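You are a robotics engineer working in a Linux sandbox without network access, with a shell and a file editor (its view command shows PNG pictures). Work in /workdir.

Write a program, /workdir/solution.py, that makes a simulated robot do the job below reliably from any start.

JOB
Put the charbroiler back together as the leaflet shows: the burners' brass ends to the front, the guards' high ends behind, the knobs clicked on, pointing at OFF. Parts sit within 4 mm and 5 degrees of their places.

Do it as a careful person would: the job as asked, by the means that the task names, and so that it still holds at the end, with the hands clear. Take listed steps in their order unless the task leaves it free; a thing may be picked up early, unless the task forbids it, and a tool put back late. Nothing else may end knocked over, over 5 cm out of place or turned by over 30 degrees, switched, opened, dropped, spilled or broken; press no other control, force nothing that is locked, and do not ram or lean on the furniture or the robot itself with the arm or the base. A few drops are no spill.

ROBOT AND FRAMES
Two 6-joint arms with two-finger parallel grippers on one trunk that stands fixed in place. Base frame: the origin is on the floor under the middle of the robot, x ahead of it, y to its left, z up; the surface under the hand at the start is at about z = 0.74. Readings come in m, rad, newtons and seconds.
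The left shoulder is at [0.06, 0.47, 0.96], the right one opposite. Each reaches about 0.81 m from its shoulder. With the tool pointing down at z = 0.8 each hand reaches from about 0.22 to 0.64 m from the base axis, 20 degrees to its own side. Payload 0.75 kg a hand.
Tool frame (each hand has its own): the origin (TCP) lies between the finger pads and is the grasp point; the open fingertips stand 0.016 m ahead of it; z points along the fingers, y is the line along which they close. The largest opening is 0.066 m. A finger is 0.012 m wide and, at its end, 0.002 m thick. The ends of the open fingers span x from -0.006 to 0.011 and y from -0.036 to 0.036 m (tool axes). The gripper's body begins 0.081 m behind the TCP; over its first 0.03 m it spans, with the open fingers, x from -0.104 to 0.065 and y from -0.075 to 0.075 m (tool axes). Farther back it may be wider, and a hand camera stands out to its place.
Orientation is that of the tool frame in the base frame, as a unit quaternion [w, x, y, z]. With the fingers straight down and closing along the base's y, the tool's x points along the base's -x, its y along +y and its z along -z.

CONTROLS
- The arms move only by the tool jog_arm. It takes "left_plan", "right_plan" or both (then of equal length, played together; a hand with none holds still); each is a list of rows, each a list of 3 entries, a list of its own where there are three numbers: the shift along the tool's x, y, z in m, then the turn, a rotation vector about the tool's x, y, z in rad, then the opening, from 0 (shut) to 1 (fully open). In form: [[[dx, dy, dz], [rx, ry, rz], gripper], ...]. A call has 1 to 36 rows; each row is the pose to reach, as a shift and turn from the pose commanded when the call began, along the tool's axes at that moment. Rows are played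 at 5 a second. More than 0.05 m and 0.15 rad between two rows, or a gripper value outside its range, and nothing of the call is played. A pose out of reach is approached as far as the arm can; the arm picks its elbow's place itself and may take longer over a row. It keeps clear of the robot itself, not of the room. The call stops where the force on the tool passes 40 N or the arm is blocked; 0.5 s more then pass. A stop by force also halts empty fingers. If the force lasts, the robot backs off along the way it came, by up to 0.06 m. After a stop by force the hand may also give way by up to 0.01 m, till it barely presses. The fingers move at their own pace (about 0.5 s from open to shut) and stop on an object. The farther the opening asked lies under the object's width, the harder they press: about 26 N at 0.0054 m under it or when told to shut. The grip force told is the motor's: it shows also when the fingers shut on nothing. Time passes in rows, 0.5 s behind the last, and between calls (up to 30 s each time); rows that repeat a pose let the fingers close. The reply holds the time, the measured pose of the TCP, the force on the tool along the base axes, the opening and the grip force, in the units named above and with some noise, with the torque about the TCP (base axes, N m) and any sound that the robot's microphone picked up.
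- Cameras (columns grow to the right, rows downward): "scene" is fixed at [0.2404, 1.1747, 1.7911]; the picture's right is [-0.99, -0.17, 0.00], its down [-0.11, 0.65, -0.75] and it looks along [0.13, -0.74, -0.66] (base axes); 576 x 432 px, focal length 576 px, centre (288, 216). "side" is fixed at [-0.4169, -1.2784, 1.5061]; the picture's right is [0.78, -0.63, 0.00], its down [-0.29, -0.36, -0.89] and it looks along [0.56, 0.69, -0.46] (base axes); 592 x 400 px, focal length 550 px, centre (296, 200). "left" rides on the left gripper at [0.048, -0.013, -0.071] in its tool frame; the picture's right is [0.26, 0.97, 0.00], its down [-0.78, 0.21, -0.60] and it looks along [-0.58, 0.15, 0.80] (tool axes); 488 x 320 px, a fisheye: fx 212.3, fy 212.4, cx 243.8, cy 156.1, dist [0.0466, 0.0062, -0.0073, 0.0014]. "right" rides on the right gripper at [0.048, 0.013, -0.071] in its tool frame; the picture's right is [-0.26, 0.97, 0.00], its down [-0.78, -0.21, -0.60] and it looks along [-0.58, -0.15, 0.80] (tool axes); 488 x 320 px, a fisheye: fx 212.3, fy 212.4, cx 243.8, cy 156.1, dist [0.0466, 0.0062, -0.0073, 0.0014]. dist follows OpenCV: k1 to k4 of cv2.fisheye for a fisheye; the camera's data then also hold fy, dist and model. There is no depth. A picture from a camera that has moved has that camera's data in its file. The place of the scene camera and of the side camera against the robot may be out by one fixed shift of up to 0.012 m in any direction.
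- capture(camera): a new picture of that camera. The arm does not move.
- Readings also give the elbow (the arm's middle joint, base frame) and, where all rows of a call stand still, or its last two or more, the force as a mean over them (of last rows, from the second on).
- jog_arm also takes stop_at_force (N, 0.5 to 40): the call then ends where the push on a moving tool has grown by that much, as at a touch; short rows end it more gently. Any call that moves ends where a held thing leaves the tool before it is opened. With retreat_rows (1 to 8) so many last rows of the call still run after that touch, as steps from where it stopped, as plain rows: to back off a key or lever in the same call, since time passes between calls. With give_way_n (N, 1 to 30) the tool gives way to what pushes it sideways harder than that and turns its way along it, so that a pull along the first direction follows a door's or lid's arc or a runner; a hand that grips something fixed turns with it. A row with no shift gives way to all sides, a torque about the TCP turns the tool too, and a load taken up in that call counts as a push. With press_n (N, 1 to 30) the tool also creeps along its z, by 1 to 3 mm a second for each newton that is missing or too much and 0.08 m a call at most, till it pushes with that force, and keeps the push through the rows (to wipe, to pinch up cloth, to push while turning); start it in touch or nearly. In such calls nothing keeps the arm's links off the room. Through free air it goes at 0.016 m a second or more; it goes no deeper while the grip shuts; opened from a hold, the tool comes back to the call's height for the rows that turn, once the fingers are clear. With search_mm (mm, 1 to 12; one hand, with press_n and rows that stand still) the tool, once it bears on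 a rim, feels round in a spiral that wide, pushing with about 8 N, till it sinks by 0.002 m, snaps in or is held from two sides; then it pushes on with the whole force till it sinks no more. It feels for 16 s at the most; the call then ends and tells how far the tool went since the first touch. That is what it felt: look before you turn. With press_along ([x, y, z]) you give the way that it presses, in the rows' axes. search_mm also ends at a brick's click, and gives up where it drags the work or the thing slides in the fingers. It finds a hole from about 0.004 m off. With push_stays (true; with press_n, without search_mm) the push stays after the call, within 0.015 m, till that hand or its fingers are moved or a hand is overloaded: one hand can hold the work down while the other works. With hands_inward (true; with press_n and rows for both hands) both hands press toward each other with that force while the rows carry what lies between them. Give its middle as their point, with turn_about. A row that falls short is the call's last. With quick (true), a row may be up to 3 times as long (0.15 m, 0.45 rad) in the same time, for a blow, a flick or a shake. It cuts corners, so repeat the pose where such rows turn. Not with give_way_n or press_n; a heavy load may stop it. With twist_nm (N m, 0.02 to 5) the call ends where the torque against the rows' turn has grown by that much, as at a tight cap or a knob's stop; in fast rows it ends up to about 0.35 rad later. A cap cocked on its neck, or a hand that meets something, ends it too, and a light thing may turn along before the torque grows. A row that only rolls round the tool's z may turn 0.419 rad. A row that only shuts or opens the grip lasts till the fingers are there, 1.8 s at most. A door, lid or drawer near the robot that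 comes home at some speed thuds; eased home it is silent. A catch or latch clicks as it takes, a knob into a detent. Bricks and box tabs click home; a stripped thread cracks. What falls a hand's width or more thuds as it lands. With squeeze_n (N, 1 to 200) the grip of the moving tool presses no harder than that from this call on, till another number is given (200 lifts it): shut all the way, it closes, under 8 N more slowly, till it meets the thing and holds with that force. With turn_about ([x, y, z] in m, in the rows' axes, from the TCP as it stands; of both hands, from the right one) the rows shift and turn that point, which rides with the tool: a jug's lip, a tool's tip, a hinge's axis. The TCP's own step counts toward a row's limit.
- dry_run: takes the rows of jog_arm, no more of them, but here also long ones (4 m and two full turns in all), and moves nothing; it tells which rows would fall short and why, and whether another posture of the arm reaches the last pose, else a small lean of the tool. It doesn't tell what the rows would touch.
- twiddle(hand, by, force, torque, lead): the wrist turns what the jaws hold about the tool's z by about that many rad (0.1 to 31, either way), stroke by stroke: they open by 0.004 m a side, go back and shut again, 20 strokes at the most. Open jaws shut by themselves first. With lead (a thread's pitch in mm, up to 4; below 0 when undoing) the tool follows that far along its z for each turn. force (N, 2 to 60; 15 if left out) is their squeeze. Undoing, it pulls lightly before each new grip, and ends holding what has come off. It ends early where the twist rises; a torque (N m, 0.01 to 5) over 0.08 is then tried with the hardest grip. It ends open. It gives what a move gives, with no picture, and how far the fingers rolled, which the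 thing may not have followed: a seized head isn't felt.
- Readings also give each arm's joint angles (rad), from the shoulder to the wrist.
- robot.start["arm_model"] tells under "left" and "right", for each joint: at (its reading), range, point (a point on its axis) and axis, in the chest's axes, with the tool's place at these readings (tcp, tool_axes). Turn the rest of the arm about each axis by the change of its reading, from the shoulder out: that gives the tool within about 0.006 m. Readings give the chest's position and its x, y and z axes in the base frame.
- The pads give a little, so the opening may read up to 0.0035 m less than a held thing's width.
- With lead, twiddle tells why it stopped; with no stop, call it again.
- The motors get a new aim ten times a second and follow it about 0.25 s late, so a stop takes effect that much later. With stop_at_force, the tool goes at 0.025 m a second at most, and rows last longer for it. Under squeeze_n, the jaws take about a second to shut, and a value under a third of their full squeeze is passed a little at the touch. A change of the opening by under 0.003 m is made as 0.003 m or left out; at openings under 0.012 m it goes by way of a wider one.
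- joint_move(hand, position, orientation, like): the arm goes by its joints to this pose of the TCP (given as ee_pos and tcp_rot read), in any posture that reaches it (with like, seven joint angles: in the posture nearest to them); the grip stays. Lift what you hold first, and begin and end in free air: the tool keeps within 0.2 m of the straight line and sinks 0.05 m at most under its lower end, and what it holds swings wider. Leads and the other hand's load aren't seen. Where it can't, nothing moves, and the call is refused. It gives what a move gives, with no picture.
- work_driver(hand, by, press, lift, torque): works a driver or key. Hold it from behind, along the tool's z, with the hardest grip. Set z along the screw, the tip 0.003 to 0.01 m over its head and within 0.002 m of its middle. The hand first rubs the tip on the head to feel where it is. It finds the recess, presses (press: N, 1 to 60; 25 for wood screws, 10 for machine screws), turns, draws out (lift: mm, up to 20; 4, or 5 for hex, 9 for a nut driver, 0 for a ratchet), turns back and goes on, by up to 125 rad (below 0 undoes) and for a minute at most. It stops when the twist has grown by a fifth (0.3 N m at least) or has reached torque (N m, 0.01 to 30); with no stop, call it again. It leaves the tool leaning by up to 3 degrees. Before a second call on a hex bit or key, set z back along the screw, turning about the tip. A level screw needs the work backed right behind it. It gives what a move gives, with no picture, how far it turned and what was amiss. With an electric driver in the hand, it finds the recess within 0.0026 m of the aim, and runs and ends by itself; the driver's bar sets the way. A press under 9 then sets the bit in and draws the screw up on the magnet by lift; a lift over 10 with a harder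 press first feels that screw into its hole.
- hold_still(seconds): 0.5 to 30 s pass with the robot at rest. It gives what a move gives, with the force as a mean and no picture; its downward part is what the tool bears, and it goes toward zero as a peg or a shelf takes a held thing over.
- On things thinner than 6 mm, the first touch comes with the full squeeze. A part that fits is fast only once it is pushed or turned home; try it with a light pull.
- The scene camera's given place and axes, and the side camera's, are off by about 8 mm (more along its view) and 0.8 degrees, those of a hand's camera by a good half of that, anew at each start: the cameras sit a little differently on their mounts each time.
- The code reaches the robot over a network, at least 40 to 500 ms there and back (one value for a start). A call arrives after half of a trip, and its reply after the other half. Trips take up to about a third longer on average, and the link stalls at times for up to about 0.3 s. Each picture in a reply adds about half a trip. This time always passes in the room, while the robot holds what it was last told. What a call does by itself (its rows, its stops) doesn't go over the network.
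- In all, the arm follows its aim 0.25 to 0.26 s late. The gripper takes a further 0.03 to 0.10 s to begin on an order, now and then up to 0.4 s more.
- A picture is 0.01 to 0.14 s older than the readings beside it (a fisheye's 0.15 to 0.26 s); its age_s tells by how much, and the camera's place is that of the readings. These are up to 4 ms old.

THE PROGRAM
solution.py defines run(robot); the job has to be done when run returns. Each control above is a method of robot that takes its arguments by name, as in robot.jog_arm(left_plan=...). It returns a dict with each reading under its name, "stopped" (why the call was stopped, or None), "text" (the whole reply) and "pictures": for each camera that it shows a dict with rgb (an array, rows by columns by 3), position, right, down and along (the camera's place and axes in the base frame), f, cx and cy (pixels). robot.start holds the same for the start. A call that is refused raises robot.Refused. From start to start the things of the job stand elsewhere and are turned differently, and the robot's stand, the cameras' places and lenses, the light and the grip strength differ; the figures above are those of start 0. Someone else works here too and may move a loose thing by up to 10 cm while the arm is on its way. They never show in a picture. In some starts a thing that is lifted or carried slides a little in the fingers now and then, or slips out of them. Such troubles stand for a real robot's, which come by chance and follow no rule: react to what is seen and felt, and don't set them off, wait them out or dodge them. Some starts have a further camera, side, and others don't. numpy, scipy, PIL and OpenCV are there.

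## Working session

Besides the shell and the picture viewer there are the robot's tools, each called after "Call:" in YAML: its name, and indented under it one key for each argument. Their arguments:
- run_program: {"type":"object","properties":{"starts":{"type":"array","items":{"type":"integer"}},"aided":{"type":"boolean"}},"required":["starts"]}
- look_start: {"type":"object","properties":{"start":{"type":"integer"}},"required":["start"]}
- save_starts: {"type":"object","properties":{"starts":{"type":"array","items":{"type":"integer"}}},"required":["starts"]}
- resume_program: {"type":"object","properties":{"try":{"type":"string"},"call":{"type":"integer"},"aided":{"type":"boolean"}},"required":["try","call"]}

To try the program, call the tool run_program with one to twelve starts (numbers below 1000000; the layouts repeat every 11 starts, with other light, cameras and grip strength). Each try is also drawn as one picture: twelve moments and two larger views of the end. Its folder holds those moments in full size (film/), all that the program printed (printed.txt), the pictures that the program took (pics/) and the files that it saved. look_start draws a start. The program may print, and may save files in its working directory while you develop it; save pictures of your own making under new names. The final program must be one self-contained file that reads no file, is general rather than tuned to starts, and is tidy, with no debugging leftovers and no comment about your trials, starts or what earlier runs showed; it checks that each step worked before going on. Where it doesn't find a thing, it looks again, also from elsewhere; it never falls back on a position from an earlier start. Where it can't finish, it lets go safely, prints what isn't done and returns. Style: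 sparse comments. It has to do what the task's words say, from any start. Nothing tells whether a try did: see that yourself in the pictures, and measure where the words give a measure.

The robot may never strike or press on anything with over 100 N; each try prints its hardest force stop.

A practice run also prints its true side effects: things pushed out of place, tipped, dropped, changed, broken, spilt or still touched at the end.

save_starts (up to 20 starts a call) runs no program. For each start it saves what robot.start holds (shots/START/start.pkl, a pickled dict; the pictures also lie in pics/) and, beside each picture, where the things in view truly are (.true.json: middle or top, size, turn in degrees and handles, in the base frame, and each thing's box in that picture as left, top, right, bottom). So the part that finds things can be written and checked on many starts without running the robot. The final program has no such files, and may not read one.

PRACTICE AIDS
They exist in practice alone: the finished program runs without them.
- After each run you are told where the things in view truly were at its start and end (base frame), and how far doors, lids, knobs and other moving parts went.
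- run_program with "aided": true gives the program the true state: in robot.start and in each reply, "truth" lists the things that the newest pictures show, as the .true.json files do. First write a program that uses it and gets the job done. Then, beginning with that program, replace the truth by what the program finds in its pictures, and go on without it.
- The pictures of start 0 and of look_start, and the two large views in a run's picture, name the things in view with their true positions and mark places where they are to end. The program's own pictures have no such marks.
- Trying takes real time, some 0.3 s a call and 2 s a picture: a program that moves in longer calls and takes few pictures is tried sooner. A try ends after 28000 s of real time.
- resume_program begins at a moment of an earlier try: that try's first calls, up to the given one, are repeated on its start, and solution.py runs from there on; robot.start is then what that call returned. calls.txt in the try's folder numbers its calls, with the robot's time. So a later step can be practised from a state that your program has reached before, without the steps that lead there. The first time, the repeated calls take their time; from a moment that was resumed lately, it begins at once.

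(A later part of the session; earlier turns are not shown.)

```bash
cd /workdir && wc runs/014_start16/log.txt runs/014_start14/log.txt && cut -c1-200 runs/014_start16/log.txt | head -190
```

```text
  435  7854 38134 runs/014_start16/log.txt
  202  3692 18072 runs/014_start14/log.txt
  637 11546 56206 total
  48 survey {} body [505.8  21.7] -0.26 cpu 53
  48 W [13.8  6.   0.   0.   0.   0.2] rms 0.7 true body [519.5  29.9] -0.01
  48 PLAN burner [378. 325. 740.] cost 0.6 0.2s seat 1 l p-16 r-7 o1 w23 t0 z0 op7.0 h50 | l p-16 r-7 o1 w23 t0 z0 op7.0 h41
  51 look body n0 s0.00 dtool [0. 0. 0. 0. 0. 0.]
  51 measure burner True n138 s0.88 d [-1.6 -0.2  0.   0.   0.  -0.1] true-mine [0.6 0.2 0.2] yaw 0.1
  52   creep err [-0.5  0.2 -1.4] [ 0.2  0.1 -0.1]
  53 look body n0 s0.00 dtool [0. 0. 0. 0. 0. 0.]
  53 measure burner True n144 s0.89 d [-0.4 -0.4  0.   0.   0.   0. ] true-mine [1.1 0.6 0.2] yaw 0.1
  54   creep err [-0.9 -0.9  0.4] [-0.1 -0.  -0.2]
  55   creep err [-0.2 -0.6  0.7] [-0.5 -0.7  0.1]
  56 fingers 0.0 -> 22.9 F26 moved [ 0.2 -0.2  0.1  0.   0.1 -0. ]
  57   creep err [-2.2  2.  -5.7] [0.1 0.4 0.4]
  58   creep err [-1.7  1.1  0.7] [-0.3 -0.4  0.2]
  59 look body n0 s0.00 dtool [0. 0. 0. 0. 0. 0.] | load s0.82 d[ 2.   0.1  0.2  0.1 -0.2 -0.1] true-mine [ 0.1  0.1 -0.8] yaw 0.6
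  59 PLAN burner [373. 328. 797.] cost 0.3 0.2s seat 1 l p-16 r-7 o-1 w23 t0 z0 op7.0 h41
  61 look body n293 s0.73 dtool [ 0.7  0.2  0.5 -0.1  0.1  0. ] | load s0.72 d[-0.5 -0.1 -1.1  0.2 -0.6  0.3] | x-5.0 y-1.0,-1.2 z39.8,42.0 true-mine [1.6 0.3 0. ] yaw 0.1
  62   creep err [ 0.7 -2.5  1.8] [-0.1 -1.  -0.1]
  63 look body n282 s0.72 dtool [ 0.1 -0.   0.1  0.   0.  -0. ] | load s0.73 d[ 0.1  0.  -0.1 -0.  -0.   0.1] | x0.7 y-2.6,-2.6 z36.8,40.4 true-mine [1.  0.7 0.3] yaw 0.0
  64   creep err [-0.6 -0.9  1.4] [ 0.5 -0.4 -0.1]
  65 look body n297 s0.69 dtool [-0.1  0.1 -0.  -0.   0.  -0. ] | load s0.74 d[-0.  -0.   0.1  0.   0.  -0. ] | x-0.6 y-0.6,-0.9 z37.8,39.2 true-mine [1.1 0.  0.4] yaw 0.1
  66   creep err [ 0.2  0.4 -2.2] [ 0.6 -0.2  0. ]
  67 look body n288 s0.69 dtool [-0.  -0.2  0.1 -0.   0.   0.1] | load s0.78 d[-0.   0.   0.1 -0.   0.   0. ] | x0.3 y0.2,0.2 z34.5,35.1 true-mine [1.2 1.  0.1] yaw 0.0
  68   creep err [ 2.1 -1.6  2.1] [-0.  -0.6  0.1]
  69 look body n288 s0.68 dtool [ 0.1  0.1  0.   0.   0.  -0.1] | load s0.73 d[ 0.4 -0.1 -0.2  0.  -1.8  0. ] | x2.4 y-1.9,-1.3 z25.3,33.8 true-mine [1.5 0.7 0.4] yaw -0.1
  70   creep err [-1.9  0.5 -3.4] [-0.5 -0.2  0.2]
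  71 look body n298 s0.69 dtool [ 0.1  0.  -0.  -0.   0.   0. ] | load s0.73 d[ 0.5  0.1  1.3  0.2 -4.4 -0. ] | x-1.5 y0.3,0.9 z8.4,24.5 true-mine [ 1.9  0.4 -0.5] yaw 0.8
  72   creep err [ 0.2 -3.1  2.4] [-0.5  0.1 -0.2]
  73 look body n341 s0.63 dtool [ 0.1  0.3 -0.   0.   0.  -0.1] | load s0.66 d[ 0.4  0.   0.2  0.1 -1.4  0.1] | x0.5 y-2.7,-2.9 z9.4,14.2 true-mine [ 1.2 -0.2 -0.8] yaw 0.1
  74   creep err [ 0.4 -1.3  2.4] [ 0.3 -1.1  0.2]
  75 look body n321 s0.67 dtool [-0.   0.1 -0.1  0.1 -0.  -0. ] | load s0.76 d[-0.4  0.1  0.1  0.3  1.   0.1] | x0.0 y-1.7,-0.7 z2.4,2.8 true-mine [ 1.5  0.4 -0.7] yaw -0.3
  76 fingers 37.4 -> 37.6 F0 moved [-0.3  0.1  0.5  0.  -0.   0.1]
  77   creep err [-2.5  0.8 -4.8] [0.3 0.5 0.1]
  78   creep err [ 1.4 -0.8  8.2] [-1.2 -0.7  0.1]
  79 look body n525 s0.68 dtool [-0.   0.1  0.3 -0.   0.   0. ]
  79 measure burner True n158 s0.80 d [ 0.3 -1.1  1.7  0.5 -0.2  0.5] true-mine [ 1.2  0.3 -0.8] yaw -0.5
  79 PLAN burner [324. 384. 740.] cost 1.3 0.3s seat 2 l p-15 r20 o0 w23 t0 z0 op3.5 h50 | l p-15 r20 o0 w23 t0 z0 op7.0 h41
  82 look body n0 s0.00 dtool [0. 0. 0. 0. 0. 0.]
  82 measure burner True n129 s0.72 d [-0.8 -1.   0.   0.   0.  -0. ] true-mine [0.  0.5 0.2] yaw -0.2
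  83   creep err [-2.3 -0.  -1.5] [-0.5 -0.7  0. ]
  84 look body n0 s0.00 dtool [0. 0. 0. 0. 0. 0.]
  84 measure burner True n166 s0.71 d [1.1 0.2 0.  0.  0.  0.1] true-mine [-1.1  0.3  0.2] yaw -0.3
  85   creep err [ 0.5  0.2 -0.1] [-0.5 -0.7 -0. ]
  86   creep err [0.7 1.  1. ] [0.2 0.8 0.2]
  87 fingers 0.0 -> 22.9 F26 moved [-0.1  0.1  0.3 -0.1 -0.1  0. ]
  88   creep err [-1.7 -0.5 -4.2] [0.1 0.1 0.4]
  89   creep err [0.1 0.5 0.2] [ 0.3 -0.8  0.1]
  90 look body n0 s0.00 dtool [0. 0. 0. 0. 0. 0.] | load s0.75 d[-2.9  0.  -0.2 -0.3 -0.  -0.3] true-mine [ 0.9  0.8 -0.8] yaw -0.5
  90 PLAN burner [328. 382. 797.] cost 0.2 0.1s seat 2 l p-15 r20 o3 w23 t0 z0 op7.0 h41
  92 look body n211 s0.59 dtool [-0.1  0.6 -0.1 -0.1 -0.  -0.1] | load s0.68 d[-0.1 -0.1 -0.1 -0.2  0.1 -0. ] | x-5.2 y-1.8,-0.8 z40.5,38.2 true-mine [ 2.5 -0.1 -0.4] yaw -0.3
  93   creep err [-3.2  1.4 -2.9] [0.7 0.3 0.2]
  94 look body n198 s0.59 dtool [-0.1 -0.1  0.4  0.  -0.1 -0. ] | load s0.70 d[-0.  -0.  -0.1 -0.3  0.   0. ] | x-3.0 y1.0,1.7 z34.2,33.1 true-mine [ 1.4  0.3 -0.7] yaw -0.2
  95   creep err [ 2.8 -2.3  1.4] [-0.5 -1.1  0.2]
  96 look body n194 s0.65 dtool [ 0.2 -0.   0.1 -0.   0.   0.1] | load s0.70 d[ 0.  -0.  -0.  -0.2 -0.   0. ] | x2.7 y-2.6,-2.0 z36.4,40.2 true-mine [ 2.  -0.2 -0.4] yaw -0.2
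  97   creep err [ 1.9 -1.3  1.3] [-0.2 -0.7 -0.4]
  98 look body n201 s0.66 dtool [-0.1  0.1  0.1  0.  -0.  -0.1] | load s0.69 d[ 0.   0.   0.   0.1 -0.   0. ] | x2.0 y-0.7,-1.8 z37.1,39.5 true-mine [ 1.6 -0.2 -0.4] yaw 0.3
  99   creep err [-1.5 -1.2  1.5] [ 0.5 -0.1 -0.2]
 100 look body n185 s0.63 dtool [ 0.  -0.1 -0.1  0.   0.   0. ] | load s0.72 d[ 0.1  0.1 -0.2 -0.2 -0.1 -0.1] | x-1.5 y-0.7,-1.8 z28.8,29.3 true-mine [ 2.  -0.1 -0.2] yaw 0.3
 101   creep err [ 0.3 -3.2  1.8] [-0.1 -0.4 -0.3]
 102 look body n237 s0.68 dtool [-0.   0.2 -0.1 -0.   0.   0. ] | load s0.68 d[-0.1 -0.2  0.3 -0.1  0.1  0.2] | x0.2 y-3.1,-3.5 z20.3,21.2 true-mine [ 2.3 -0.1 -0.8] yaw 0.1
 103   creep err [-0.6 -0.1 -0.6] [-0.  -0.1 -0.2]
 104 look body n287 s0.76 dtool [-0.  -0.  -0.1 -0.   0.   0. ] | load s0.62 d[ 0.3 -0.1  0.3  0.1 -0.4 -0.1] | x-0.3 y0.3,-0.8 z8.2,9.9 true-mine [ 1.8 -0.1 -1.1] yaw 0.3
 105   creep err [-0.5  0.5  1.5] [ 0.1 -0.5 -0.1]
 106 look body n273 s0.73 dtool [-0.  -0.1 -0.2  0.  -0.   0.1] | load s0.63 d[ 0.2  0.3 -1.  -0.  -0.   0.1] | x-0.3 y0.8,0.6 z-0.4,1.6 true-mine [ 0.9 -0.1  0.3] yaw 0.1
 107 fingers 37.4 -> 37.8 F0 moved [-0.1  0.2  0.9 -0.2 -0.2  0.1]
 108   creep err [ 0.  -1.7  1. ] [-0.2 -0.5  0. ]
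 109   creep err [ 1.2 -1.7 -0.1] [-0.2 -0.4  0. ]
 110 look body n447 s0.70 dtool [ 0.2 -0.1  0.2 -0.   0.1  0. ]
 110 measure burner True n121 s0.72 d [-0.7  1.4  0.6  1.5 -0.6 -0.1] true-mine [ 2.3 -0.5  0.3] yaw 0.1
 110 PLAN burner [251. 407. 740.] cost 7.6 0.8s seat 0 l p16 r-7 o1 w23 t0 z0 op5.0 h50 | l p16 r-7 o1 w23 t0 z0 op5.0 h50 | r p-16 r-7 o-9 w23 t0 z0 op5.0 h50 | r p-16 r-7 o-9 w23 t0 z17 op3.5 h24
 113 look body n48 s0.93 dtool [0. 0. 0. 0. 0. 0.]
 113 measure burner True n214 s0.84 d [0.8 0.6 0.  0.  0.  0.1] true-mine [-1.8 -0.9  0.2] yaw -0.2
 114   creep err [-1.9  2.4 -1.4] [ 0.2 -0.  -0.5]
 115 look body n17 s0.92 dtool [0. 0. 0. 0. 0. 0.]
 115 measure burner True n218 s0.81 d [ 0.4 -0.1  0.   0.   0.   0. ] true-mine [-2.2 -0.7  0.2] yaw -0.3
 116   creep err [-0.3 -0.5  0.4] [-0.1 -0.4 -0.5]
 117   creep err [1.4 0.4 0.4] [ 0.  -0.2 -0.6]
 118 fingers 0.0 -> 22.9 F26 moved [ 0.2 -0.2  0.7 -0.  -0.  -0. ]
 119   creep err [-0.4  0.2 -2.6] [-0.  -0.1 -0.4]
 120   creep err [-0.7 -0.1  0.6] [-0.5 -1.6 -0.1]
 121 look body n52 s0.95 dtool [0. 0. 0. 0. 0. 0.] | load s0.75 d[ 0.1 -0.2  0.3 -0.1  1.5  0.3] true-mine [-3.  -0.9  0.2] yaw 0.0
 121 PLAN burner [252. 408. 800.] cost 7.2 0.5s seat 0 l p17 r-7 o0 w23 t0 z0 op5.0 h50 | r p-16 r-7 o-9 w23 t0 z0 op7.0 h50 | r p-16 r-7 o-9 w23 t0 z17 op3.5 h24
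 123 look body n733 s0.66 dtool [-0.5  1.  -0.3  0.2 -0.1  0. ] | load s0.75 d[ 0.3 -0.   0.1 -0.  -1.3 -0.1] | x-1.3 y-3.1,-4.0 z51.4,55.4 true-mine [-1.4 -0.9  0.3] yaw 0.2
 124   creep err [-2.7  1.8 -0.9] [ 0.4  0.3 -0.2]
 125 look body n459 s0.68 dtool [-0.  -0.4 -0.2  0.   0.   0.1] | load s0.72 d[-0.  -0.   0.  -0.1 -0.1 -0. ] | x1.7 y3.6,2.6 z6.5,8.3 true-mine [-1.5 -0.5  0.3] yaw 0.3
 126   creep err [-2.5  0.8 -2.5] [ 0.1 -0.   0. ]
 127 look body n459 s0.70 dtool [-0.3  0.   0.2 -0.   0.   0. ] | load s0.72 d[-0.1  0.  -0.1 -0.   0.  -0. ] | x0.5 y2.6,2.5 z5.0,5.2 true-mine [-1.4 -1.   0.6] yaw 0.0
 128   creep err [-0.8 -0.2 -1.9] [-0.4 -0.2 -0.1]
 129 look body n476 s0.67 dtool [ 0.1  0.2  0.1 -0.  -0.  -0. ] | load s0.71 d[ 0.2 -0.1  0.2 -0.2 -0.1 -0. ] | x0.0 y0.8,0.5 z6.8,5.6 true-mine [-2.  -0.2  0.5] yaw 0.1
 130   creep err [0.2 0.2 1.4] [-0.6 -0.4 -0. ]
 131 look body n447 s0.68 dtool [-0.   0.2 -0.4 -0.  -0.   0. ] | load s0.69 d[ 0.3 -0.1  0.2 -0.1  0.   0. ] | x0.4 y-0.5,-0.6 z3.0,0.9 true-mine [-1.4 -0.  -0.2] yaw 0.0
 132 fingers 33.4 -> 33.8 F0 moved [ 0.   0.4  0.  -0.1  0.  -0. ]
 133   creep err [-0.8  0.7  2.2] [-0.4 -0.1 -0. ]
 134   creep err [-0.4  1.8  2.1] [-0.4  0.  -0.3]
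 135 look body n891 s0.67 dtool [ 0.2 -0.2  0.2  0.1  0.1 -0.1]
 135 measure burner True n216 s0.74 d [-0.9 -0.6  0.7 -0.4 -0.5 -0.1] true-mine [0.  0.  0.1] yaw 0.1
 135 PLAN burner [297.  57. 820.] cost 4.4 0.2s seat 0 r p-16 r-7 o-9 w23 t-0 z0 op7.0 h50 | r p-16 r-7 o-9 w23 t0 z17 op3.5 h24
 139 look body n869 s0.63 dtool [-0.2  0.1  0.4 -0.2 -0.1 -0. ]
 139 measure burner True n175 s0.83 d [-0.3  0.5  0.   0.1  0.7  0.2] true-mine [ 0.2 -0.5  0. ] yaw -0.0
 140   creep err [-1.5  0.2  1.2] [ 0.5  0.4 -0.1]
 141 look body n759 s0.66 dtool [ 0.   0.2  0.3 -0.   0.1  0. ]
 141 measure burner True n182 s0.76 d [ 0.1 -0.  -0.1 -0.  -0.1 -0. ] true-mine [ 0.1 -0.4  0.1] yaw 0.0
 142   creep err [-0.5  0.7  1.2] [ 0.1 -0.4 -0. ]
 143   creep err [-2.1  0.6 -0.2] [-0.7 -0.1 -0. ]
 144 fingers 0.0 -> 22.9 F26 moved [-0.1 -0.8  0.6 -0.  -0.2  0. ]
 145   creep err [ -1.5  -1.4 -12.3] [-1.2  0.2  0. ]
 146   creep err [-1.2 -3.5 -5.7] [-0.8  0.3  0.2]
 147 look body n777 s0.63 dtool [ 0.2 -0.4 -0.1  0.  -0.   0. ] | load s0.65 d[ 0.1 -0.1  0.2 -0.  -2.3  0.3] true-mine [-1.1 -1.3  0.2] yaw -0.5
 147 PLAN burner [292.  51. 864.] cost 4.0 0.1s seat 0 r p-14 r-7 o-9 w23 t0 z17 op5.0 h24
 149 look body n315 s0.64 dtool [ 0.2 -0.3  0.9  0.   0.1  0. ] | load s0.57 d[-0.6  0.3  0.2  0.5  0.9 -0.3] | x-0.8 y7.5,5.9 z40.7,41.5 true-mine [ 0.4  0.3 -0.1] yaw 0.5
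 150   creep err [3.1 1.5 8. ] [ 0.6 -0.7  0.2]
 151 look body n259 s0.69 dtool [-0.1  0.1  0.1 -0.  -0.1 -0. ] | load s0.61 d[-0.   0.1  0.   0.5  0.  -0.1] | x3.2 y1.4,2.0 z26.8,29.2 true-mine [-0.6  0.2 -0.1] yaw -0.2
 152   creep err [-3.3 -0.1 -1.2] [-0.1  0.4  0.4]
 153 look body n233 s0.66 dtool [ 0.1  0.  -0.  -0.   0.  -0.1] | load s0.65 d[ 0.   0.1  0.2  0.4 -0.1  0. ] | x-3.4 y-0.9,0.9 z19.4,18.4 true-mine [-0.2  0.6 -0. ] yaw 0.5
 154   creep err [-1.9  0.4 -1.6] [-0.3  0.3 -0. ]
 155 look body n244 s0.65 dtool [-0.1 -0.2  0.1  0.  -0.   0. ] | load s0.66 d[ 0.   0.1 -0.   0.3 -0.1  0.1] | x-1.7 y0.2,0.2 z18.8,17.8 true-mine [0.1 0.4 0.6] yaw 0.0
 156   creep err [-0.5  0.8 -1.5] [-0.3  0.1  0.2]
 157 look body n256 s0.64 dtool [ 0.  -0.2 -0.1  0.1  0.1 -0. ] | load s0.52 d[ 1.3  0.1 -0.1  0.9  1.3  0.3] | x0.7 y-0.1,1.5 z11.2,5.8 true-mine [-1.6  1.  -0.6] yaw -0.5
 158   creep err [1.6 0.1 2.1] [-0.8 -0.1  0.9]
 159 look body n263 s0.58 dtool [ 0.2  0.3 -0.1 -0.   0.  -0. ] | load s0.39 d[ 2.9 -0.3 -2.4  0.2  2.8 -0.5] | x4.3 y-0.3,0.7 z4.3,-4.9 true-mine [-5.4  0.3  0.2] yaw -1.3
 160 fingers 33.4 -> 33.7 F0 moved [ 0.6  0.5  0.6 -0.1  0.1 -0. ]
 161   creep err [-0.9 -0.7 -1.7] [-0.2 -0.1  0.3]
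 162   creep err [ 2.1  5.1 12.3] [ 1.6 -1.6  0.4]
 163 look body n500 s0.61 dtool [-0.3 -0.1  0.   0.  -0.   0. ]
 163 measure burner True n142 s0.50 d [ 5.6 -0.5  1.2  0.8  0.9  0.7] true-mine [-7.3  1.4 15.8] yaw -1.7
 163 PLAN radiant [458. 352. 740.] cost 0.6 0.6s seat 1 l p24 r0 o1 w52 t0 z0 op6.9 h50 | l p24 r0 o1 w52 t0 z0 op6.9 h43
 167 look body n0 s0.00 dtool [0. 0. 0. 0. 0. 0.]
 167 measure radiant True n280 s0.89 d [ 0.8 -1.   0.   0.   0.  -0.1] true-mine [-1.   1.  -0.4] yaw 0.1
 168   creep err [ 0.7 -0.6  0.3] [ 0.2 -0.4  0. ]
 169 look body n0 s0.00 dtool [0. 0. 0. 0. 0. 0.]
 169 measure radiant True n283 s0.90 d [0.1 0.1 0.  0.  0.  0.1] true-mine [-1.1  0.9 -0.4] yaw -0.0
 170   creep err [-0.5 -0.1 -0.7] [ 0.5  0.3 -0. ]
 171   creep err [-0.8 -0.3 -0.8] [ 0.4  0.4 -0.2]
 172 fingers 0.0 -> 51.7 F26 moved [-0.1 -0.7  0.5 -0.  -0.1  0. ]
 173   creep err [-2.5 -1.  -4.5] [-0.3  1.6  0.4]
 174   creep err [-1.3  2.5 -2.5] [ 0.4  0.2 -0. ]
 175 look body n0 s0.00 dtool [0. 0. 0. 0. 0. 0.] | load s0.91 d[-0.2  0.   2.2 -0.4  0.2  0.2] true-mine [-0.4  1.  -0.7] yaw 0.4
 175 PLAN radiant [454. 354. 797.] cost 0.2 0.1s seat 1 l p24 r0 o1 w52 t0 z0 op6.9 h43
 178 look body n702 s0.65 dtool [ 0.7  0.2 -1.2 -0.1  0.   0.1] | load s0.95 d[-0.7 -0.   0.4 -0.2  0.1  0. ] | x-2.0 y2.3,2.7 z47.7,47.6 true-mine [ 0.5  0.5 -1.7] yaw -0.1
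 179   creep err [-2.4  1.5 -9.9] [0.4 0.8 0.3]
 180 look body n502 s0.66 dtool [-0.9 -0.1  1.   0.1 -0.1 -0. ] | load s0.96 d[ 1.1 -0.  -0.1 -0.1 -3.3 -0.1] | x4.0 y-2.3,-0.9 z19.6,35.8 true-mine [-0.5  0.4 -0.7] yaw -0.4
 181   creep err [-1.5 -0.2  2.2] [-0.   0.1 -0.3]
 182 look body n632 s0.65 dtool [ 0.1  0.2 -0.  -0.   0.  -0. ] | load s0.93 d[-0.3  0.  -0.   0.  -0.   0. ] | x1.0 y0.9,-0.2 z41.0,41.5 true-mine [-0.5  0.5 -1.3] yaw 0.3
 183   creep err [-0.7  0.8 -0.9] [ 0.1 -0.1 -0.1]
 184 look body n613 s0.66 dtool [ 0.1  0.   0.   0.  -0.   0.1] | load s0.97 d[ 0.3 -0.   0.  -0.  -0.  -0. ] | x0.9 y-0.4,-1.2 z38.3,38.1 true-mine [-0.4 -0.4 -1.2] yaw 0.2
 185   creep err [-0.1 -0.7  6.5] [-0.1 -0.2 -0.2]
 186 look body n602 s0.66 dtool [ 0.1 -0.1  0.1  0.  -0.  -0.1] | load s0.98 d[-0.1  0.  -0.   0.   0.   0. ] | x-0.1 y0.8,0.3 z36.1,35.2 true-mine [-0.4  0.3 -0.7] yaw 0.1
 187   creep err [ 1.2 -0.9  7.2] [-0.  -0.3  0.1]
 188 look body n521 s0.64 dtool [-0.1  0.2 -0.1  0.1 -0.   0.1] | load s0.97 d[-0.1 -0.   0.  -0.1 -0.  -0. ] | x-1.2 y0.9,1.2 z27.3,26.3 true-mine [-0.4 -0.2 -0.8] yaw -0.1
 189   creep err [-0.9  1.4  2. ] [ 0.  -0.2  0.1]
 190 look body n440 s0.61 dtool [-0.  -0.   0.1  0.   0.  -0. ] | load s0.97 d[-0.  0. -0.  0. -0.  0.] | x0.9 y-1.7,-1.2 z12.0,11.1 true-mine [-0.4  0.3 -0.6] yaw -0.1
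 191   creep err [-0.9  1.   6.9] [-0.1 -0.1  0.2]
 192 look body n420 s0.63 dtool [ 0.   0.1  0.2 -0.   0.   0. ] | load s0.98 d[ 0.  0. -0.  0.  0. -0.] | x0.8 y-1.2,-0.4 z7.0,6.4 true-mine [-0.3 -0.3 -0.8] yaw -0.2
 193 fingers 66.0 -> 65.7 F0 moved [ 2.3  2.7  0.5 -0.7  0.7 -0.2]
 194   creep err [0.3 0.  9.1] [-0.9 -1.1 -0.2]
 195   creep err [-1.7  2.7 -3.8] [-0.2 -0.3  0. ]
 196 look body n1091 s0.62 dtool [-0.3  0.  -0.2 -0.  -0.1 -0. ]
 196 measure radiant True n267 s0.96 d [-0.  -0.8  1.5 -0.4 -0.1  0.3] true-mine [ 0.6 -0.4 -1.6] yaw -0.3
 196 PLAN radiant [551. 347. 740.] cost 0.7 1.0s seat 2 l p8 r0 o0 w52 t0 z0 op6.9 h50 | l p8 r0 o0 w52 t-7 z3 op3.5 h40
 200 look body n0 s0.00 dtool [0. 0. 0. 0. 0. 0.]
 200 measure radiant True n243 s0.92 d [0.1 0.6 0.  0.  0.  0. ] true-mine [-0.6 -0.6 -0.4] yaw -0.2
 201   creep err [-0.4  0.4 -2.5] [ 0.2 -0.1  0. ]
 202 look body n0 s0.00 dtool [0. 0. 0. 0. 0. 0.]
 202 measure radiant True n245 s0.92 d [-0.2 -0.1  0.   0.   0.  -0. ] true-mine [-0.4 -0.5 -0.4] yaw -0.1
 203   creep err [-0.2 -0.4 -1.1] [ 0.1 -0.2  0.1]
 204   creep err [ 0.  -0.7  0.5] [ 0.  -0.5  0. ]
 205 fingers 0.0 -> 51.7 F26 moved [ 0.1  0.2  0.2 -0.  -0.  -0.1]
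 206   creep err [-0.1  0.5 -4.7] [ 0.2 -0.4 -0. ]
 207   creep err [-1.2  0.9 -2.7] [-0.6  0.1  0.2]
 208 look body n0 s0.00 dtool [0. 0. 0. 0. 0. 0.] | load s0.94 d[ 0.5  0.1  0.5  0.3 -0.1 -0. ] true-mine [-0.3 -0.8 -1.6] yaw -0.2
 208 PLAN radiant [549. 349. 795.] cost 0.7 0.1s seat 2 l p8 r-0 o-0 w52 t-7 z3 op3.5 h40
 211 look body n473 s0.67 dtool [-0.1 -0.1 -0.2  0.1 -0.  -0. ] | load s0.94 d[-0.4  0.   0.2 -0.  -0.  -0. ] | x2.3 y2.0,0.3 z41.2,40.8 true-mine [ 0.2 -0.3 -1.1] yaw 0.5
 212   creep err [-0.9 -0.1 -0.2] [ 0.2 -0.3 -0. ]
 213 look body n521 s0.66 dtool [-0.1 -0.1  0.   0.   0.  -0. ] | load s0.93 d[-0.2  0.  -0.1  0.1 -0.3 -0. ] | x0.8 y-0.1,-0.0 z35.5,35.5 true-mine [ 0.7 -0.3 -0.6] yaw -0.0
 214   creep err [ 1.5 -1.7  3.3] [-0.2 -0.8 -0. ]
 215 look body n581 s0.66 dtool [ 0.   0.1  0.1 -0.1  0.  -0. ] | load s0.92 d[ 0.2 -0.   0.  -0.  -0.1 -0. ] | x-1.3 y1.8,1.7 z31.5,28.8 true-mine [ 0.7  0.  -1.3] yaw 0.0
 216   creep err [-0.7  0.4 -1.6] [0.6 0.2 0.1]
 217 look body n497 s0.68 dtool [ 0.  -0.2  0.2  0.  -0.   0. ] | load s0.97 d[-0.1  0.  -0.  -0.   0.   0. ] | x0.6 y-0.7,-0.6 z15.6,16.7 true-mine [ 0.1  0.2 -1.3] yaw -0.0
 218   creep err [ 2.1 -2.3  3.4] [-0.1 -0.5  0. ]
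 219 look body n525 s0.67 dtool [ 0.2  0.  -0.3 -0.   0.1 -0.1] | load s0.96 d[ 0. -0.  0. -0. -0.  0.] | x-2.3 y2.2,2.5 z13.7,11.7 true-mine [ 0.7  0.4 -0.8] yaw -0.1
 220   creep err [ 2.8 -2.2  8.4] [-0.2 -0.9 -0.1]
 221 look body n450 s0.71 dtool [-0.2  0.2  0.1 -0.  -0.   0. ] | load s0.96 d[ 0.3 -0.   0.  -0.  -0.9 -0. ] | x-2.2 y2.5,2.2 z8.2,8.4 true-mine [-0.2  0.5 -0.4] yaw 0.1
 222 fingers 59.2 -> 58.9 F0 moved [ 0.   0.7  2.3 -0.2  0.2 -0.2]
 223   creep err [ 2.1 -2.5  6.6] [ 0.3 -0.3  0. ]
 224   creep err [ 3.  -4.5  7.6] [-0.2 -1.   0.1]
 225 look body n948 s0.66 dtool [-0.1 -0.  -0.1  0.1 -0.   0. ]
 225 measure radiant True n250 s0.95 d [-1.3  0.8  1.2 -0.1  0.1 -0.1] true-mine [-0.1  0.6 -1.3] yaw 0.1
 225 PLAN radiant [647. 335. 740.] cost 5.6 1.7s seat 0 l p-16 r0 o0 w52 t-4 z0 op5.0 h50 | l p-16 r0 o0 w52 t0 z0 op5.0 h50 | r p-24 r0 o-1 w52 t0 z0 op5.0 h50 | r p-24 r0 o-1 w52 t-7 z3 op3.5 h40
 228 look body n196 s0.71 dtool [ 0.3  0.1 -0.1 -0.   0.  -0. ]
 228 measure radiant True n197 s0.83 d [-0.4  0.9  0.   0.   0.  -0.1] true-mine [ 0.3  0.4 -0.4] yaw 0.2
 229   creep err [ 0.4 -0.8 -4.1] [ 0.5 -0.2 -0.2]
```

```bash
cd /workdir && tail -n +191 runs/014_start16/log.txt | grep -v "creep err" | sed -e 's/dtool \[[^]]*\]//' | cut -c1-230 | grep -v "look body n0 s0.00 *$" | head -120
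```

```text
 230 look body n147 s0.74 
 230 measure radiant True n203 s0.86 d [ 0.3  0.1  0.   0.   0.  -0.1] true-mine [-0.   0.3 -0.4] yaw 0.3
 233 fingers 0.0 -> 52.0 F26 moved [ 0.3  1.6  0.1 -0.4 -0.2 -0.1]
 236 look body n102 s0.72  | load s0.59 d[-1.5  0.2  0.5  0.2  0.2  0.2] true-mine [ 0.8 -1.  -0.5] yaw 0.3
 236 PLAN radiant [642. 336. 793.] cost 4.1 1.0s seat 0 l p-16 r0 o2 w52 t0 z0 op5.0 h50 | r p-24 r0 o-1 w52 t0 z0 op5.0 h50 | r p-24 r0 o-1 w52 t-7 z3 op3.5 h40
 238 look body n615 s0.66  | load s0.55 d[-1.1 -0.3  1.4  0.9 -1.  -0.3] | x-3.0 y-2.1,-3.8 z55.0,57.9 true-mine [ 2.2 -0.3 -2.4] yaw 0.5
 240 look body n460 s0.65  | load s0.50 d[ 0.6  0.3 -1.3  0.2  0.9  0.2] | x1.1 y0.7,1.6 z6.7,4.2 true-mine [ 0.8 -0.6 -0.4] yaw 0.8
 242 look body n430 s0.66  | load s0.56 d[ 0.1  0.1  0.1  0.5 -0.8  0.1] | x0.5 y-0.5,1.7 z1.4,1.8 true-mine [ 1.6 -1.   0.4] yaw 0.4
 243 fingers 62.2 -> 61.7 F0 moved [-0.4  3.3 -0.2 -0.3 -0.6  0.1]
 246 look body n770 s0.64 
 246 measure radiant True n183 s0.77 d [ 0.9  0.4  0.8  0.2 -0.2  0.7] true-mine [ 0.2 -0.8 -0.8] yaw 0.3
 246 PLAN radiant [309.  23. 820.] cost 1.6 0.6s seat 0 r p-24 r0 o-1 w52 t-0 z0 op5.0 h50 | r p-24 r0 o-1 w52 t-7 z3 op3.5 h40
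 250 look body n711 s0.60 
 250 measure radiant True n192 s0.92 d [-0.  -0.   0.  -0.1  0.1 -0.1] true-mine [ 0.3 -0.8 -0.8] yaw 0.3
 252 look body n668 s0.61 
 252 measure radiant True n197 s0.93 d [-0.  -0.   0.  -0.1  0.1 -0. ] true-mine [ 0.3 -0.9 -0.8] yaw 0.3
 255 fingers 0.0 -> 51.7 F26 moved [ 0.4 -0.1  0.6  0.   0.  -0.1]
 258 look body n543 s0.59  | load s0.86 d[-0.7 -0.1 -3.3  0.  -0.3  0.1] true-mine [ 0.7 -0.7 -0.5] yaw -0.2
 258 PLAN radiant [305.  19. 866.] cost 0.9 0.1s seat 0 r p-24 r-0 o-0 w52 t-7 z3 op3.5 h40
 260 look body n317 s0.53  | load s0.85 d[-0.5  0.1  0.1  0.   0.1  0.1] | x3.6 y0.7,1.0 z46.3,46.5 true-mine [ 1.9 -0.6 -0.6] yaw -0.1
 262 look body n312 s0.53  | load s0.82 d[-0.2 -0.  -0.  -0.1 -0.1 -0. ] | x1.7 y-2.2,-3.5 z36.1,35.3 true-mine [ 1.8 -0.2 -0.8] yaw 0.4
 264 look body n305 s0.56  | load s0.84 d[ 0.2 -0.  -0.  -0.1 -1.4 -0.1] | x1.7 y-2.1,-2.3 z29.4,35.5 true-mine [ 2.1  0.1 -0.5] yaw 0.1
 266 look body n295 s0.56  | load s0.84 d[ 0.4 -0.  -0.1 -0.2 -2.3 -0.1] | x-2.7 y-2.6,-2.6 z28.6,37.7 true-mine [ 1.7  0.3 -0.2] yaw 0.0
 268 look body n257 s0.60  | load s0.81 d[ 0.5 -0.   0.  -0.  -0.1  0. ] | x-0.4 y-0.3,-0.1 z26.5,26.2 true-mine [ 0.9  0.2 -0.5] yaw -0.0
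 270 look body n270 s0.59  | load s0.78 d[-0. -0. -0. -0.  0. -0.] | x0.5 y1.0,1.2 z19.6,19.0 true-mine [ 0.9 -0.2 -0.4] yaw -0.1
 272 look body n286 s0.60  | load s0.89 d[-0.2  0.  -0.   0.1  0.   0. ] | x-0.6 y-0.1,0.8 z9.4,7.9 true-mine [ 0.9 -0.4 -0.8] yaw -0.2
 274 look body n292 s0.63  | load s0.88 d[-0.4 -0.   0.   0.1  0.7 -0. ] | x0.3 y1.7,0.5 z3.8,0.8 true-mine [ 1.   0.  -0.4] yaw 0.3
 275 fingers 59.2 -> 58.7 F0 moved [ 1.4  0.3  1.6  0.   0.1 -0.1]
 278 look body n514 s0.60 
 278 measure radiant True n194 s0.94 d [-0.8  0.8  4.2 -0.2  1.3 -0.2] true-mine [ 2.  -0.2 -0.2] yaw 0.2
 278 PLAN grate [ 363. -322.  740.] cost 1.8 0.4s seat 0 r p16 r0 o-0 w10 t0 z0 op5.0 h50 | r p16 r0 o-0 w10 t0 z0 op5.0 h57
 281 look body n30 s0.92 
 281 measure grate True n453 s0.62 d [-0.3  1.3  0.   0.   0.  -0.3] true-mine [ 0.2 -1.4  0.2] yaw -0.1
 283 look body n32 s0.95 
 283 measure grate True n616 s0.63 d [-0.1 -0.   0.   0.   0.   0.2] true-mine [ 0.3 -1.4  0.2] yaw -0.2
 286 fingers 0.0 -> 10.8 F26 moved [-0.4 -0.7  0.3  0.1 -0.  -0.1]
 289 look body n0 s0.00  | load s0.63 d[-0.4  0.1  3.   0.   0.5 -0. ] true-mine [ 1.3 -1.8 -1.7] yaw 0.1
 289 PLAN grate [ 356. -324.  797.] cost 0.2 0.1s seat 0 r p15 r-0 o0 w10 t0 z0 op5.0 h57
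 291 look body n654 s0.66  | load s0.54 d[ 0.5 -0.2 -1.1 -0.1 -0.5  0.1] | x-0.1 y2.5,0.6 z56.7,59.4 true-mine [ 0.7 -0.7 -1.3] yaw 0.5
 293 look body n483 s0.63  | load s0.53 d[ 0.9 -0.  -0.1  0.2  1.1 -0.1] | x0.9 y-1.2,-1.9 z22.8,19.4 true-mine [-0.5 -0.7 -1.4] yaw 0.2
 295 look body n410 s0.62  | load s0.50 d[-0.6  0.2  0.6  0.4 -2.2 -0. ] | x1.4 y1.1,1.1 z7.5,14.6 true-mine [ 1.4 -0.1 -1.3] yaw -0.0
 297 look body n380 s0.60  | load s0.53 d[ 0.8  0.  -0.5  0.5 -1.8 -0. ] | x2.1 y0.9,1.2 z1.9,14.5 true-mine [ 1.  -0.1 -1.4] yaw -0.1
 299 look body n399 s0.57  | load s0.56 d[ 1.1 -0.  -0.4  0.  -0.4  0.1] | x0.5 y-0.1,1.2 z2.4,5.0 true-mine [ 0.2 -0.6 -0.9] yaw -0.3
 301 look body n376 s0.60  | load s0.55 d[-0.9  0.1  0.1  0.2 -0.2 -0. ] | x-0.9 y-0.4,-0.0 z1.8,2.9 true-mine [ 0.5 -0.9 -0.6] yaw -0.1
 302 fingers 20.5 -> 20.9 F0 moved [  7.4  -3.  -13.4   1.4   1.4   0.1]
 305 look body n903 s0.67 
 305 measure grate True n605 s0.53 d [ 1.8  0.1 -1.4  1.9 -0.   0.2] true-mine [-2.3  0.2  2.1] yaw -0.2
 305 PLAN grate [ 459. -310.  740.] cost 4.1 0.6s seat 1 r p-8 r0 o0 w41 t0 z0 op5.0 h50 | r p-8 r0 o0 w41 t0 z0 op5.0 h50 | l p8 r0 o0 w10 t0 z0 op5.0 h50 | l p8 r0 o0 w10 t0 z0 op5.0 h57
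 308 look body n48 s0.99 
 308 measure grate True n728 s0.60 d [ 0.1  1.1  0.   0.   0.  -0. ] true-mine [ 0.4 -0.5  0.2] yaw -0.2
 310 look body n52 s0.98 
 310 measure grate True n763 s0.56 d [ 0.4 -1.   0.   0.   0.   0.1] true-mine [-0.1  0.5  0.2] yaw -0.3
 313 fingers 0.0 -> 40.9 F26 moved [ 0.2  0.7  0.7 -0.1 -0.  -0.1]
 316 look body n24 s0.99  | load s0.61 d[-1.  -0.2  0.8 -0.1  0.6 -0.3] true-mine [ 0.5 -0.9 -0.2] yaw 0.0
 316 PLAN grate [ 453. -314.  791.] cost 4.0 0.4s seat 1 r p-9 r0 o1 w41 t0 z0 op5.0 h50 | l p8 r0 o0 w10 t0 z0 op5.0 h50 | l p8 r0 o0 w10 t0 z0 op5.0 h57
 318 look body n771 s0.60  | load s0.62 d[-0.1 -0.   0.2  0.   0.1  0. ] | x-0.3 y-0.5,0.6 z54.7,54.8 true-mine [ 0.4 -0.5 -1. ] yaw -0.2
 320 look body n606 s0.60  | load s0.59 d[ 0.1 -0.1 -0.4  0.  -0.1  0. ] | x-2.5 y0.2,1.5 z4.9,5.1 true-mine [-0.4 -0.3 -0.3] yaw -0.3
 322 look body n593 s0.62  | load s0.60 d[-0.1 -0.   0.1 -0.   0.5 -0. ] | x-1.2 y-0.2,-0.0 z1.8,0.8 true-mine [ 0.2 -0.4 -0.5] yaw -0.0
 323 fingers 50.6 -> 50.8 F0 moved [ 0.1 -0.1  0.1 -0.   0.   0. ]
 326 look body n929 s0.62 
 326 measure grate True n720 s0.62 d [-1.1 -0.   1.1 -0.8  0.4  0. ] true-mine [ 0.1 -0.6 -0.4] yaw 0.0
 326 PLAN grate [310.  22. 821.] cost 1.5 0.5s seat 1 l p8 r0 o0 w10 t-0 z0 op5.0 h50 | l p8 r0 o0 w10 t0 z0 op5.0 h57
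 330 look body n900 s0.68 
 330 measure grate True n605 s0.61 d [-0.1  0.4 -1.2  0.4 -0.4 -0. ] true-mine [ 0.3 -0.9  0.8] yaw 0.0
 332 look body n716 s0.59 
 332 measure grate True n496 s0.55 d [ 0.3 -0.  -0.   0.   0.1 -0. ] true-mine [-0.  -0.9  0.8] yaw 0.1
 335 fingers 0.0 -> 10.8 F26 moved [ 0.4 -0.2  1.4 -0.2 -0.  -0. ]
 338 look body n680 s0.59  | load s0.60 d[ 0.8  0.2 -0.9  0.4 -1.7 -0.1] true-mine [-0.5 -1.1 -2.1] yaw 0.2
 338 PLAN grate [306.  26. 860.] cost 0.0 0.1s seat 1 l p6 r0 o-0 w10 t0 z0 op5.0 h57
 339 !! jog_arm stopped in row 7 (left hand): the force on the tool passed its limit at 40 N (the readings are from after the stop); the commanded pose is now the measured one left joints allow a turn about the tool's z of: [2.094
 339 PLAN grate [ 541. -312.  740.] cost inf 9.4s seat None 
 339 RAKE grate None []
 339 PLAN grate [ 241. -331.  740.] cost inf 9.4s seat None 
 339 RAKE grate (array([ 77.6, -19.5,   0. ]), 0.056, False) [16, 12, 8, 8]
 342 !! jog_arm stopped in row 3 (left hand): the force on the tool passed its limit at 40 N (the readings are from after the stop); the commanded pose is now the measured one left joints allow a turn about the tool's z of: [2.094
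 342 PLAN grate [ 683. -313.  740.] cost inf 0.0s seat None 
 342 RAKE grate (array([-39.8,  -4.2,   0. ]), 0.056, False) [28, 20, 20]
 344 PLAN guard [428. 663. 740.] cost 0.0 0.1s seat 1 l p-8 r0 o13 w2 t0 z0 op7.0 h50 | l p-8 r0 o13 w2 t0 z0 op7.0 h95
 347 look body n23 s0.67 
 347 measure guard True n264 s0.73 d [ 0.3  0.3  0.   0.   0.  -0.3] true-mine [ 0.3 -0.9 -0.1] yaw 0.2
 349 measure guard True n323 s0.64 d [ 0.1 -0.2  0.   0.   0.  -0. ] true-mine [ 0.2 -0.6 -0.1] yaw 0.2
 352 fingers 0.0 -> 2.5 F26 moved [ 0.2 -0.4  0.9  0.  -0.2 -0.1]
 355 look body n30 s0.71  | load s0.66 d[-0.7 -0.   0.6 -0.1 -0.2 -0. ] true-mine [-0.3 -0.8 -1. ] yaw 0.1
 355 PLAN guard [424. 662. 799.] cost 0.6 0.1s seat 1 l p-8 r0 o14 w2 t-7 z1 op7.0 h94
 357 look body n476 s0.68  | load s0.66 d[ 0.2 -0.1  0.7 -0.   0.2 -0. ] | x-0.8 y-0.8,-2.6 z92.3,91.8 true-mine [-0.8  0.1 -1.1] yaw 0.4
 359 look body n432 s0.62  | load s0.62 d[-4.8 -0.2  1.1 -0.2  3.3  0.1] | x-5.6 y0.1,-1.8 z39.0,23.0 true-mine [ 1.6  0.2 -2. ] yaw 0.4
 361 look body n439 s0.60  | load s0.66 d[ 0.9  0.1 -0.4  0.1 -0.8  0.1] | x-1.5 y-0.4,0.8 z26.5,27.9 true-mine [ 2.2 -0.7 -1.3] yaw -0.2
 363 look body n452 s0.60  | load s0.61 d[ 0.5  0.1 -0.1  0.2 -0.6  0.1] | x-0.8 y-0.4,0.3 z24.5,29.6 true-mine [ 1.  -0.3 -1.1] yaw -0.2
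 365 look body n435 s0.62  | load s0.62 d[-0.7  0.   0.1  0.1 -0.   0.2] | x-1.7 y-0.7,-0.6 z21.0,25.2 true-mine [ 2.7  0.4 -1.2] yaw -0.0
 367 look body n433 s0.61  | load s0.61 d[ 0.  -0.1  0.1 -0.1  0.  -0.2] | x0.2 y0.1,0.7 z13.1,15.0 true-mine [ 1.5 -0.5 -1.2] yaw -0.1
 369 look body n422 s0.63  | load s0.64 d[-0.4  0.7  0.3  0.6  0.5  0.1] | x1.2 y0.2,0.6 z1.6,2.9 true-mine [ 1.5 -0.2 -0.4] yaw -0.1
 370 fingers 16.2 -> 16.6 F0 moved [ 0.1 -0.3 -0.1 -0.  -0.   0.1]
 373 look body n585 s0.62 
 373 measure guard True n275 s0.64 d [ 0.6  0.5  2.4 -0.2 -0.3  0. ] true-mine [ 2.1 -0.4 -0.3] yaw -0.0
 373 PLAN guard [445. 543. 740.] cost inf 3.8s seat None 
 373 PLAN trough [ 682. -556.  740.] cost inf 29.7s seat None 
 373 PLAN knob [ 381. -514.  740.] cost 2.6 0.5s seat 0 r p32 r0 o-0 w33 t0 z0 op7.0 h50 | r p32 r0 o-0 w33 t0 z0 op7.0 h20
 377 measure knob True n177 s0.70 d [0.4 0.6 0.  0.  0.  3. ] true-mine [-0.   0.4 -0.3] yaw -0.9
 379 measure knob True n170 s0.78 d [ 0.1 -0.1  0.   0.   0.   0.1] true-mine [-0.1  0.4 -0.3] yaw -1.0
 382 fingers 0.0 -> 32.9 F26 moved [-0.1  0.   0.8 -0.   0.1  0.1]
 385 look body n0 s0.00  | load s0.81 d[-0.2  0.   1.7  3.   0.2  0.1] true-mine [ 0.5  0.8 -0.6] yaw 0.2
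 385 PLAN knob [ 381. -512.  804.] cost 1.3 0.0s seat 0 r p29 r0 o0 w33 t0 z0 op2.5 h20
 385 PLAN knob [ 317. -556.  740.] cost 2.6 0.3s seat 0 r p32 r0 o-0 w33 t0 z0 op7.0 h50 | r p32 r0 o-0 w33 t0 z0 op7.0 h20
 388 measure knob True n180 s0.70 d [ 0.1  0.3  0.   0.   0.  10.4] true-mine [ 1.1  0.2 -0.3] yaw -1.1
 390 measure knob True n196 s0.72 d [ 0.2 -0.1  0.   0.   0.  -0.1] true-mine [ 0.9  0.3 -0.3] yaw -0.9
 393 fingers 0.0 -> 32.9 F26 moved [-0.1  0.5  0.3 -0.1  0.1 -0.1]
 396 look body n0 s0.00  | load s0.72 d[ 0.2  0.7  1.2  1.6 -0.3 -0.1] true-mine [ 0.6  1.1 -0.7] yaw -0.2
 396 PLAN knob [ 319. -557.  803.] cost 0.4 0.1s seat 0 r p30 r-0 o-0 w33 t0 z0 op5.0 h20
 396 PLAN knob [ 522. -497.  740.] cost 0.2 0.2s seat 1 r p-16 r0 o0 w11 t0 z0 op7.0 h50 | r p-16 r0 o0 w11 t0 z0 op7.0 h20
 399 measure knob True n202 s0.73 d [ 0.4  0.4  0.   0.   0.  14.5] true-mine [ 3.1  0.8 53.7] yaw 74.5
 401 measure knob True n191 s0.67 d [ 0.2  0.8  0.   0.   0.  -3.1] true-mine [ 2.5  1.  39.7] yaw 93.5
 404 fingers 0.0 -> 32.9 F26 moved [-0.2  0.2  0.1 -0.  -0.   0.1]
 406 PLAN knob [ 522. -499.  740.] cost 0.2 0.2s seat 1 r p-16 r0 o0 w11 t0 z0 op7.0 h50 | r p-16 r0 o0 w11 t0 z0 op7.0 h20
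 409 measure knob True n204 s0.79 d [ 6.9 -1.5  0.   0.   0.   2.1] true-mine [-1.7 -0.6 65.7] yaw -96.5
 411 measure knob True n235 s0.65 d [ 0.2 -0.1  0.   0.   0.   1.3] true-mine [ 7.8 -2.7 32.7] yaw -96.8
 414 fingers 0.0 -> 32.9 F26 moved [ 0.3  0.7 -0.1 -0.2  0.  -0.1]
 416 PLAN knob [ 518. -504.  740.] cost 0.2 0.2s seat 1 r p-16 r0 o0 w11 t0 z0 op7.0 h50 | r p-16 r0 o0 w11 t0 z0 op7.0 h20
 419 measure knob True n183 s0.82 d [-0.6  1.6  0.   0.   0.  -1.9] true: none near
 421 measure knob True n227 s0.69 d [-0.3 -0.1  0.   0.   0.   1.4] true-mine [ 2.6 -0.3 40.7] yaw -95.3
 424 fingers 0.0 -> 32.9 F26 moved [ 0.1  0.6  0.1 -0.1 -0.1 -0.2]
```

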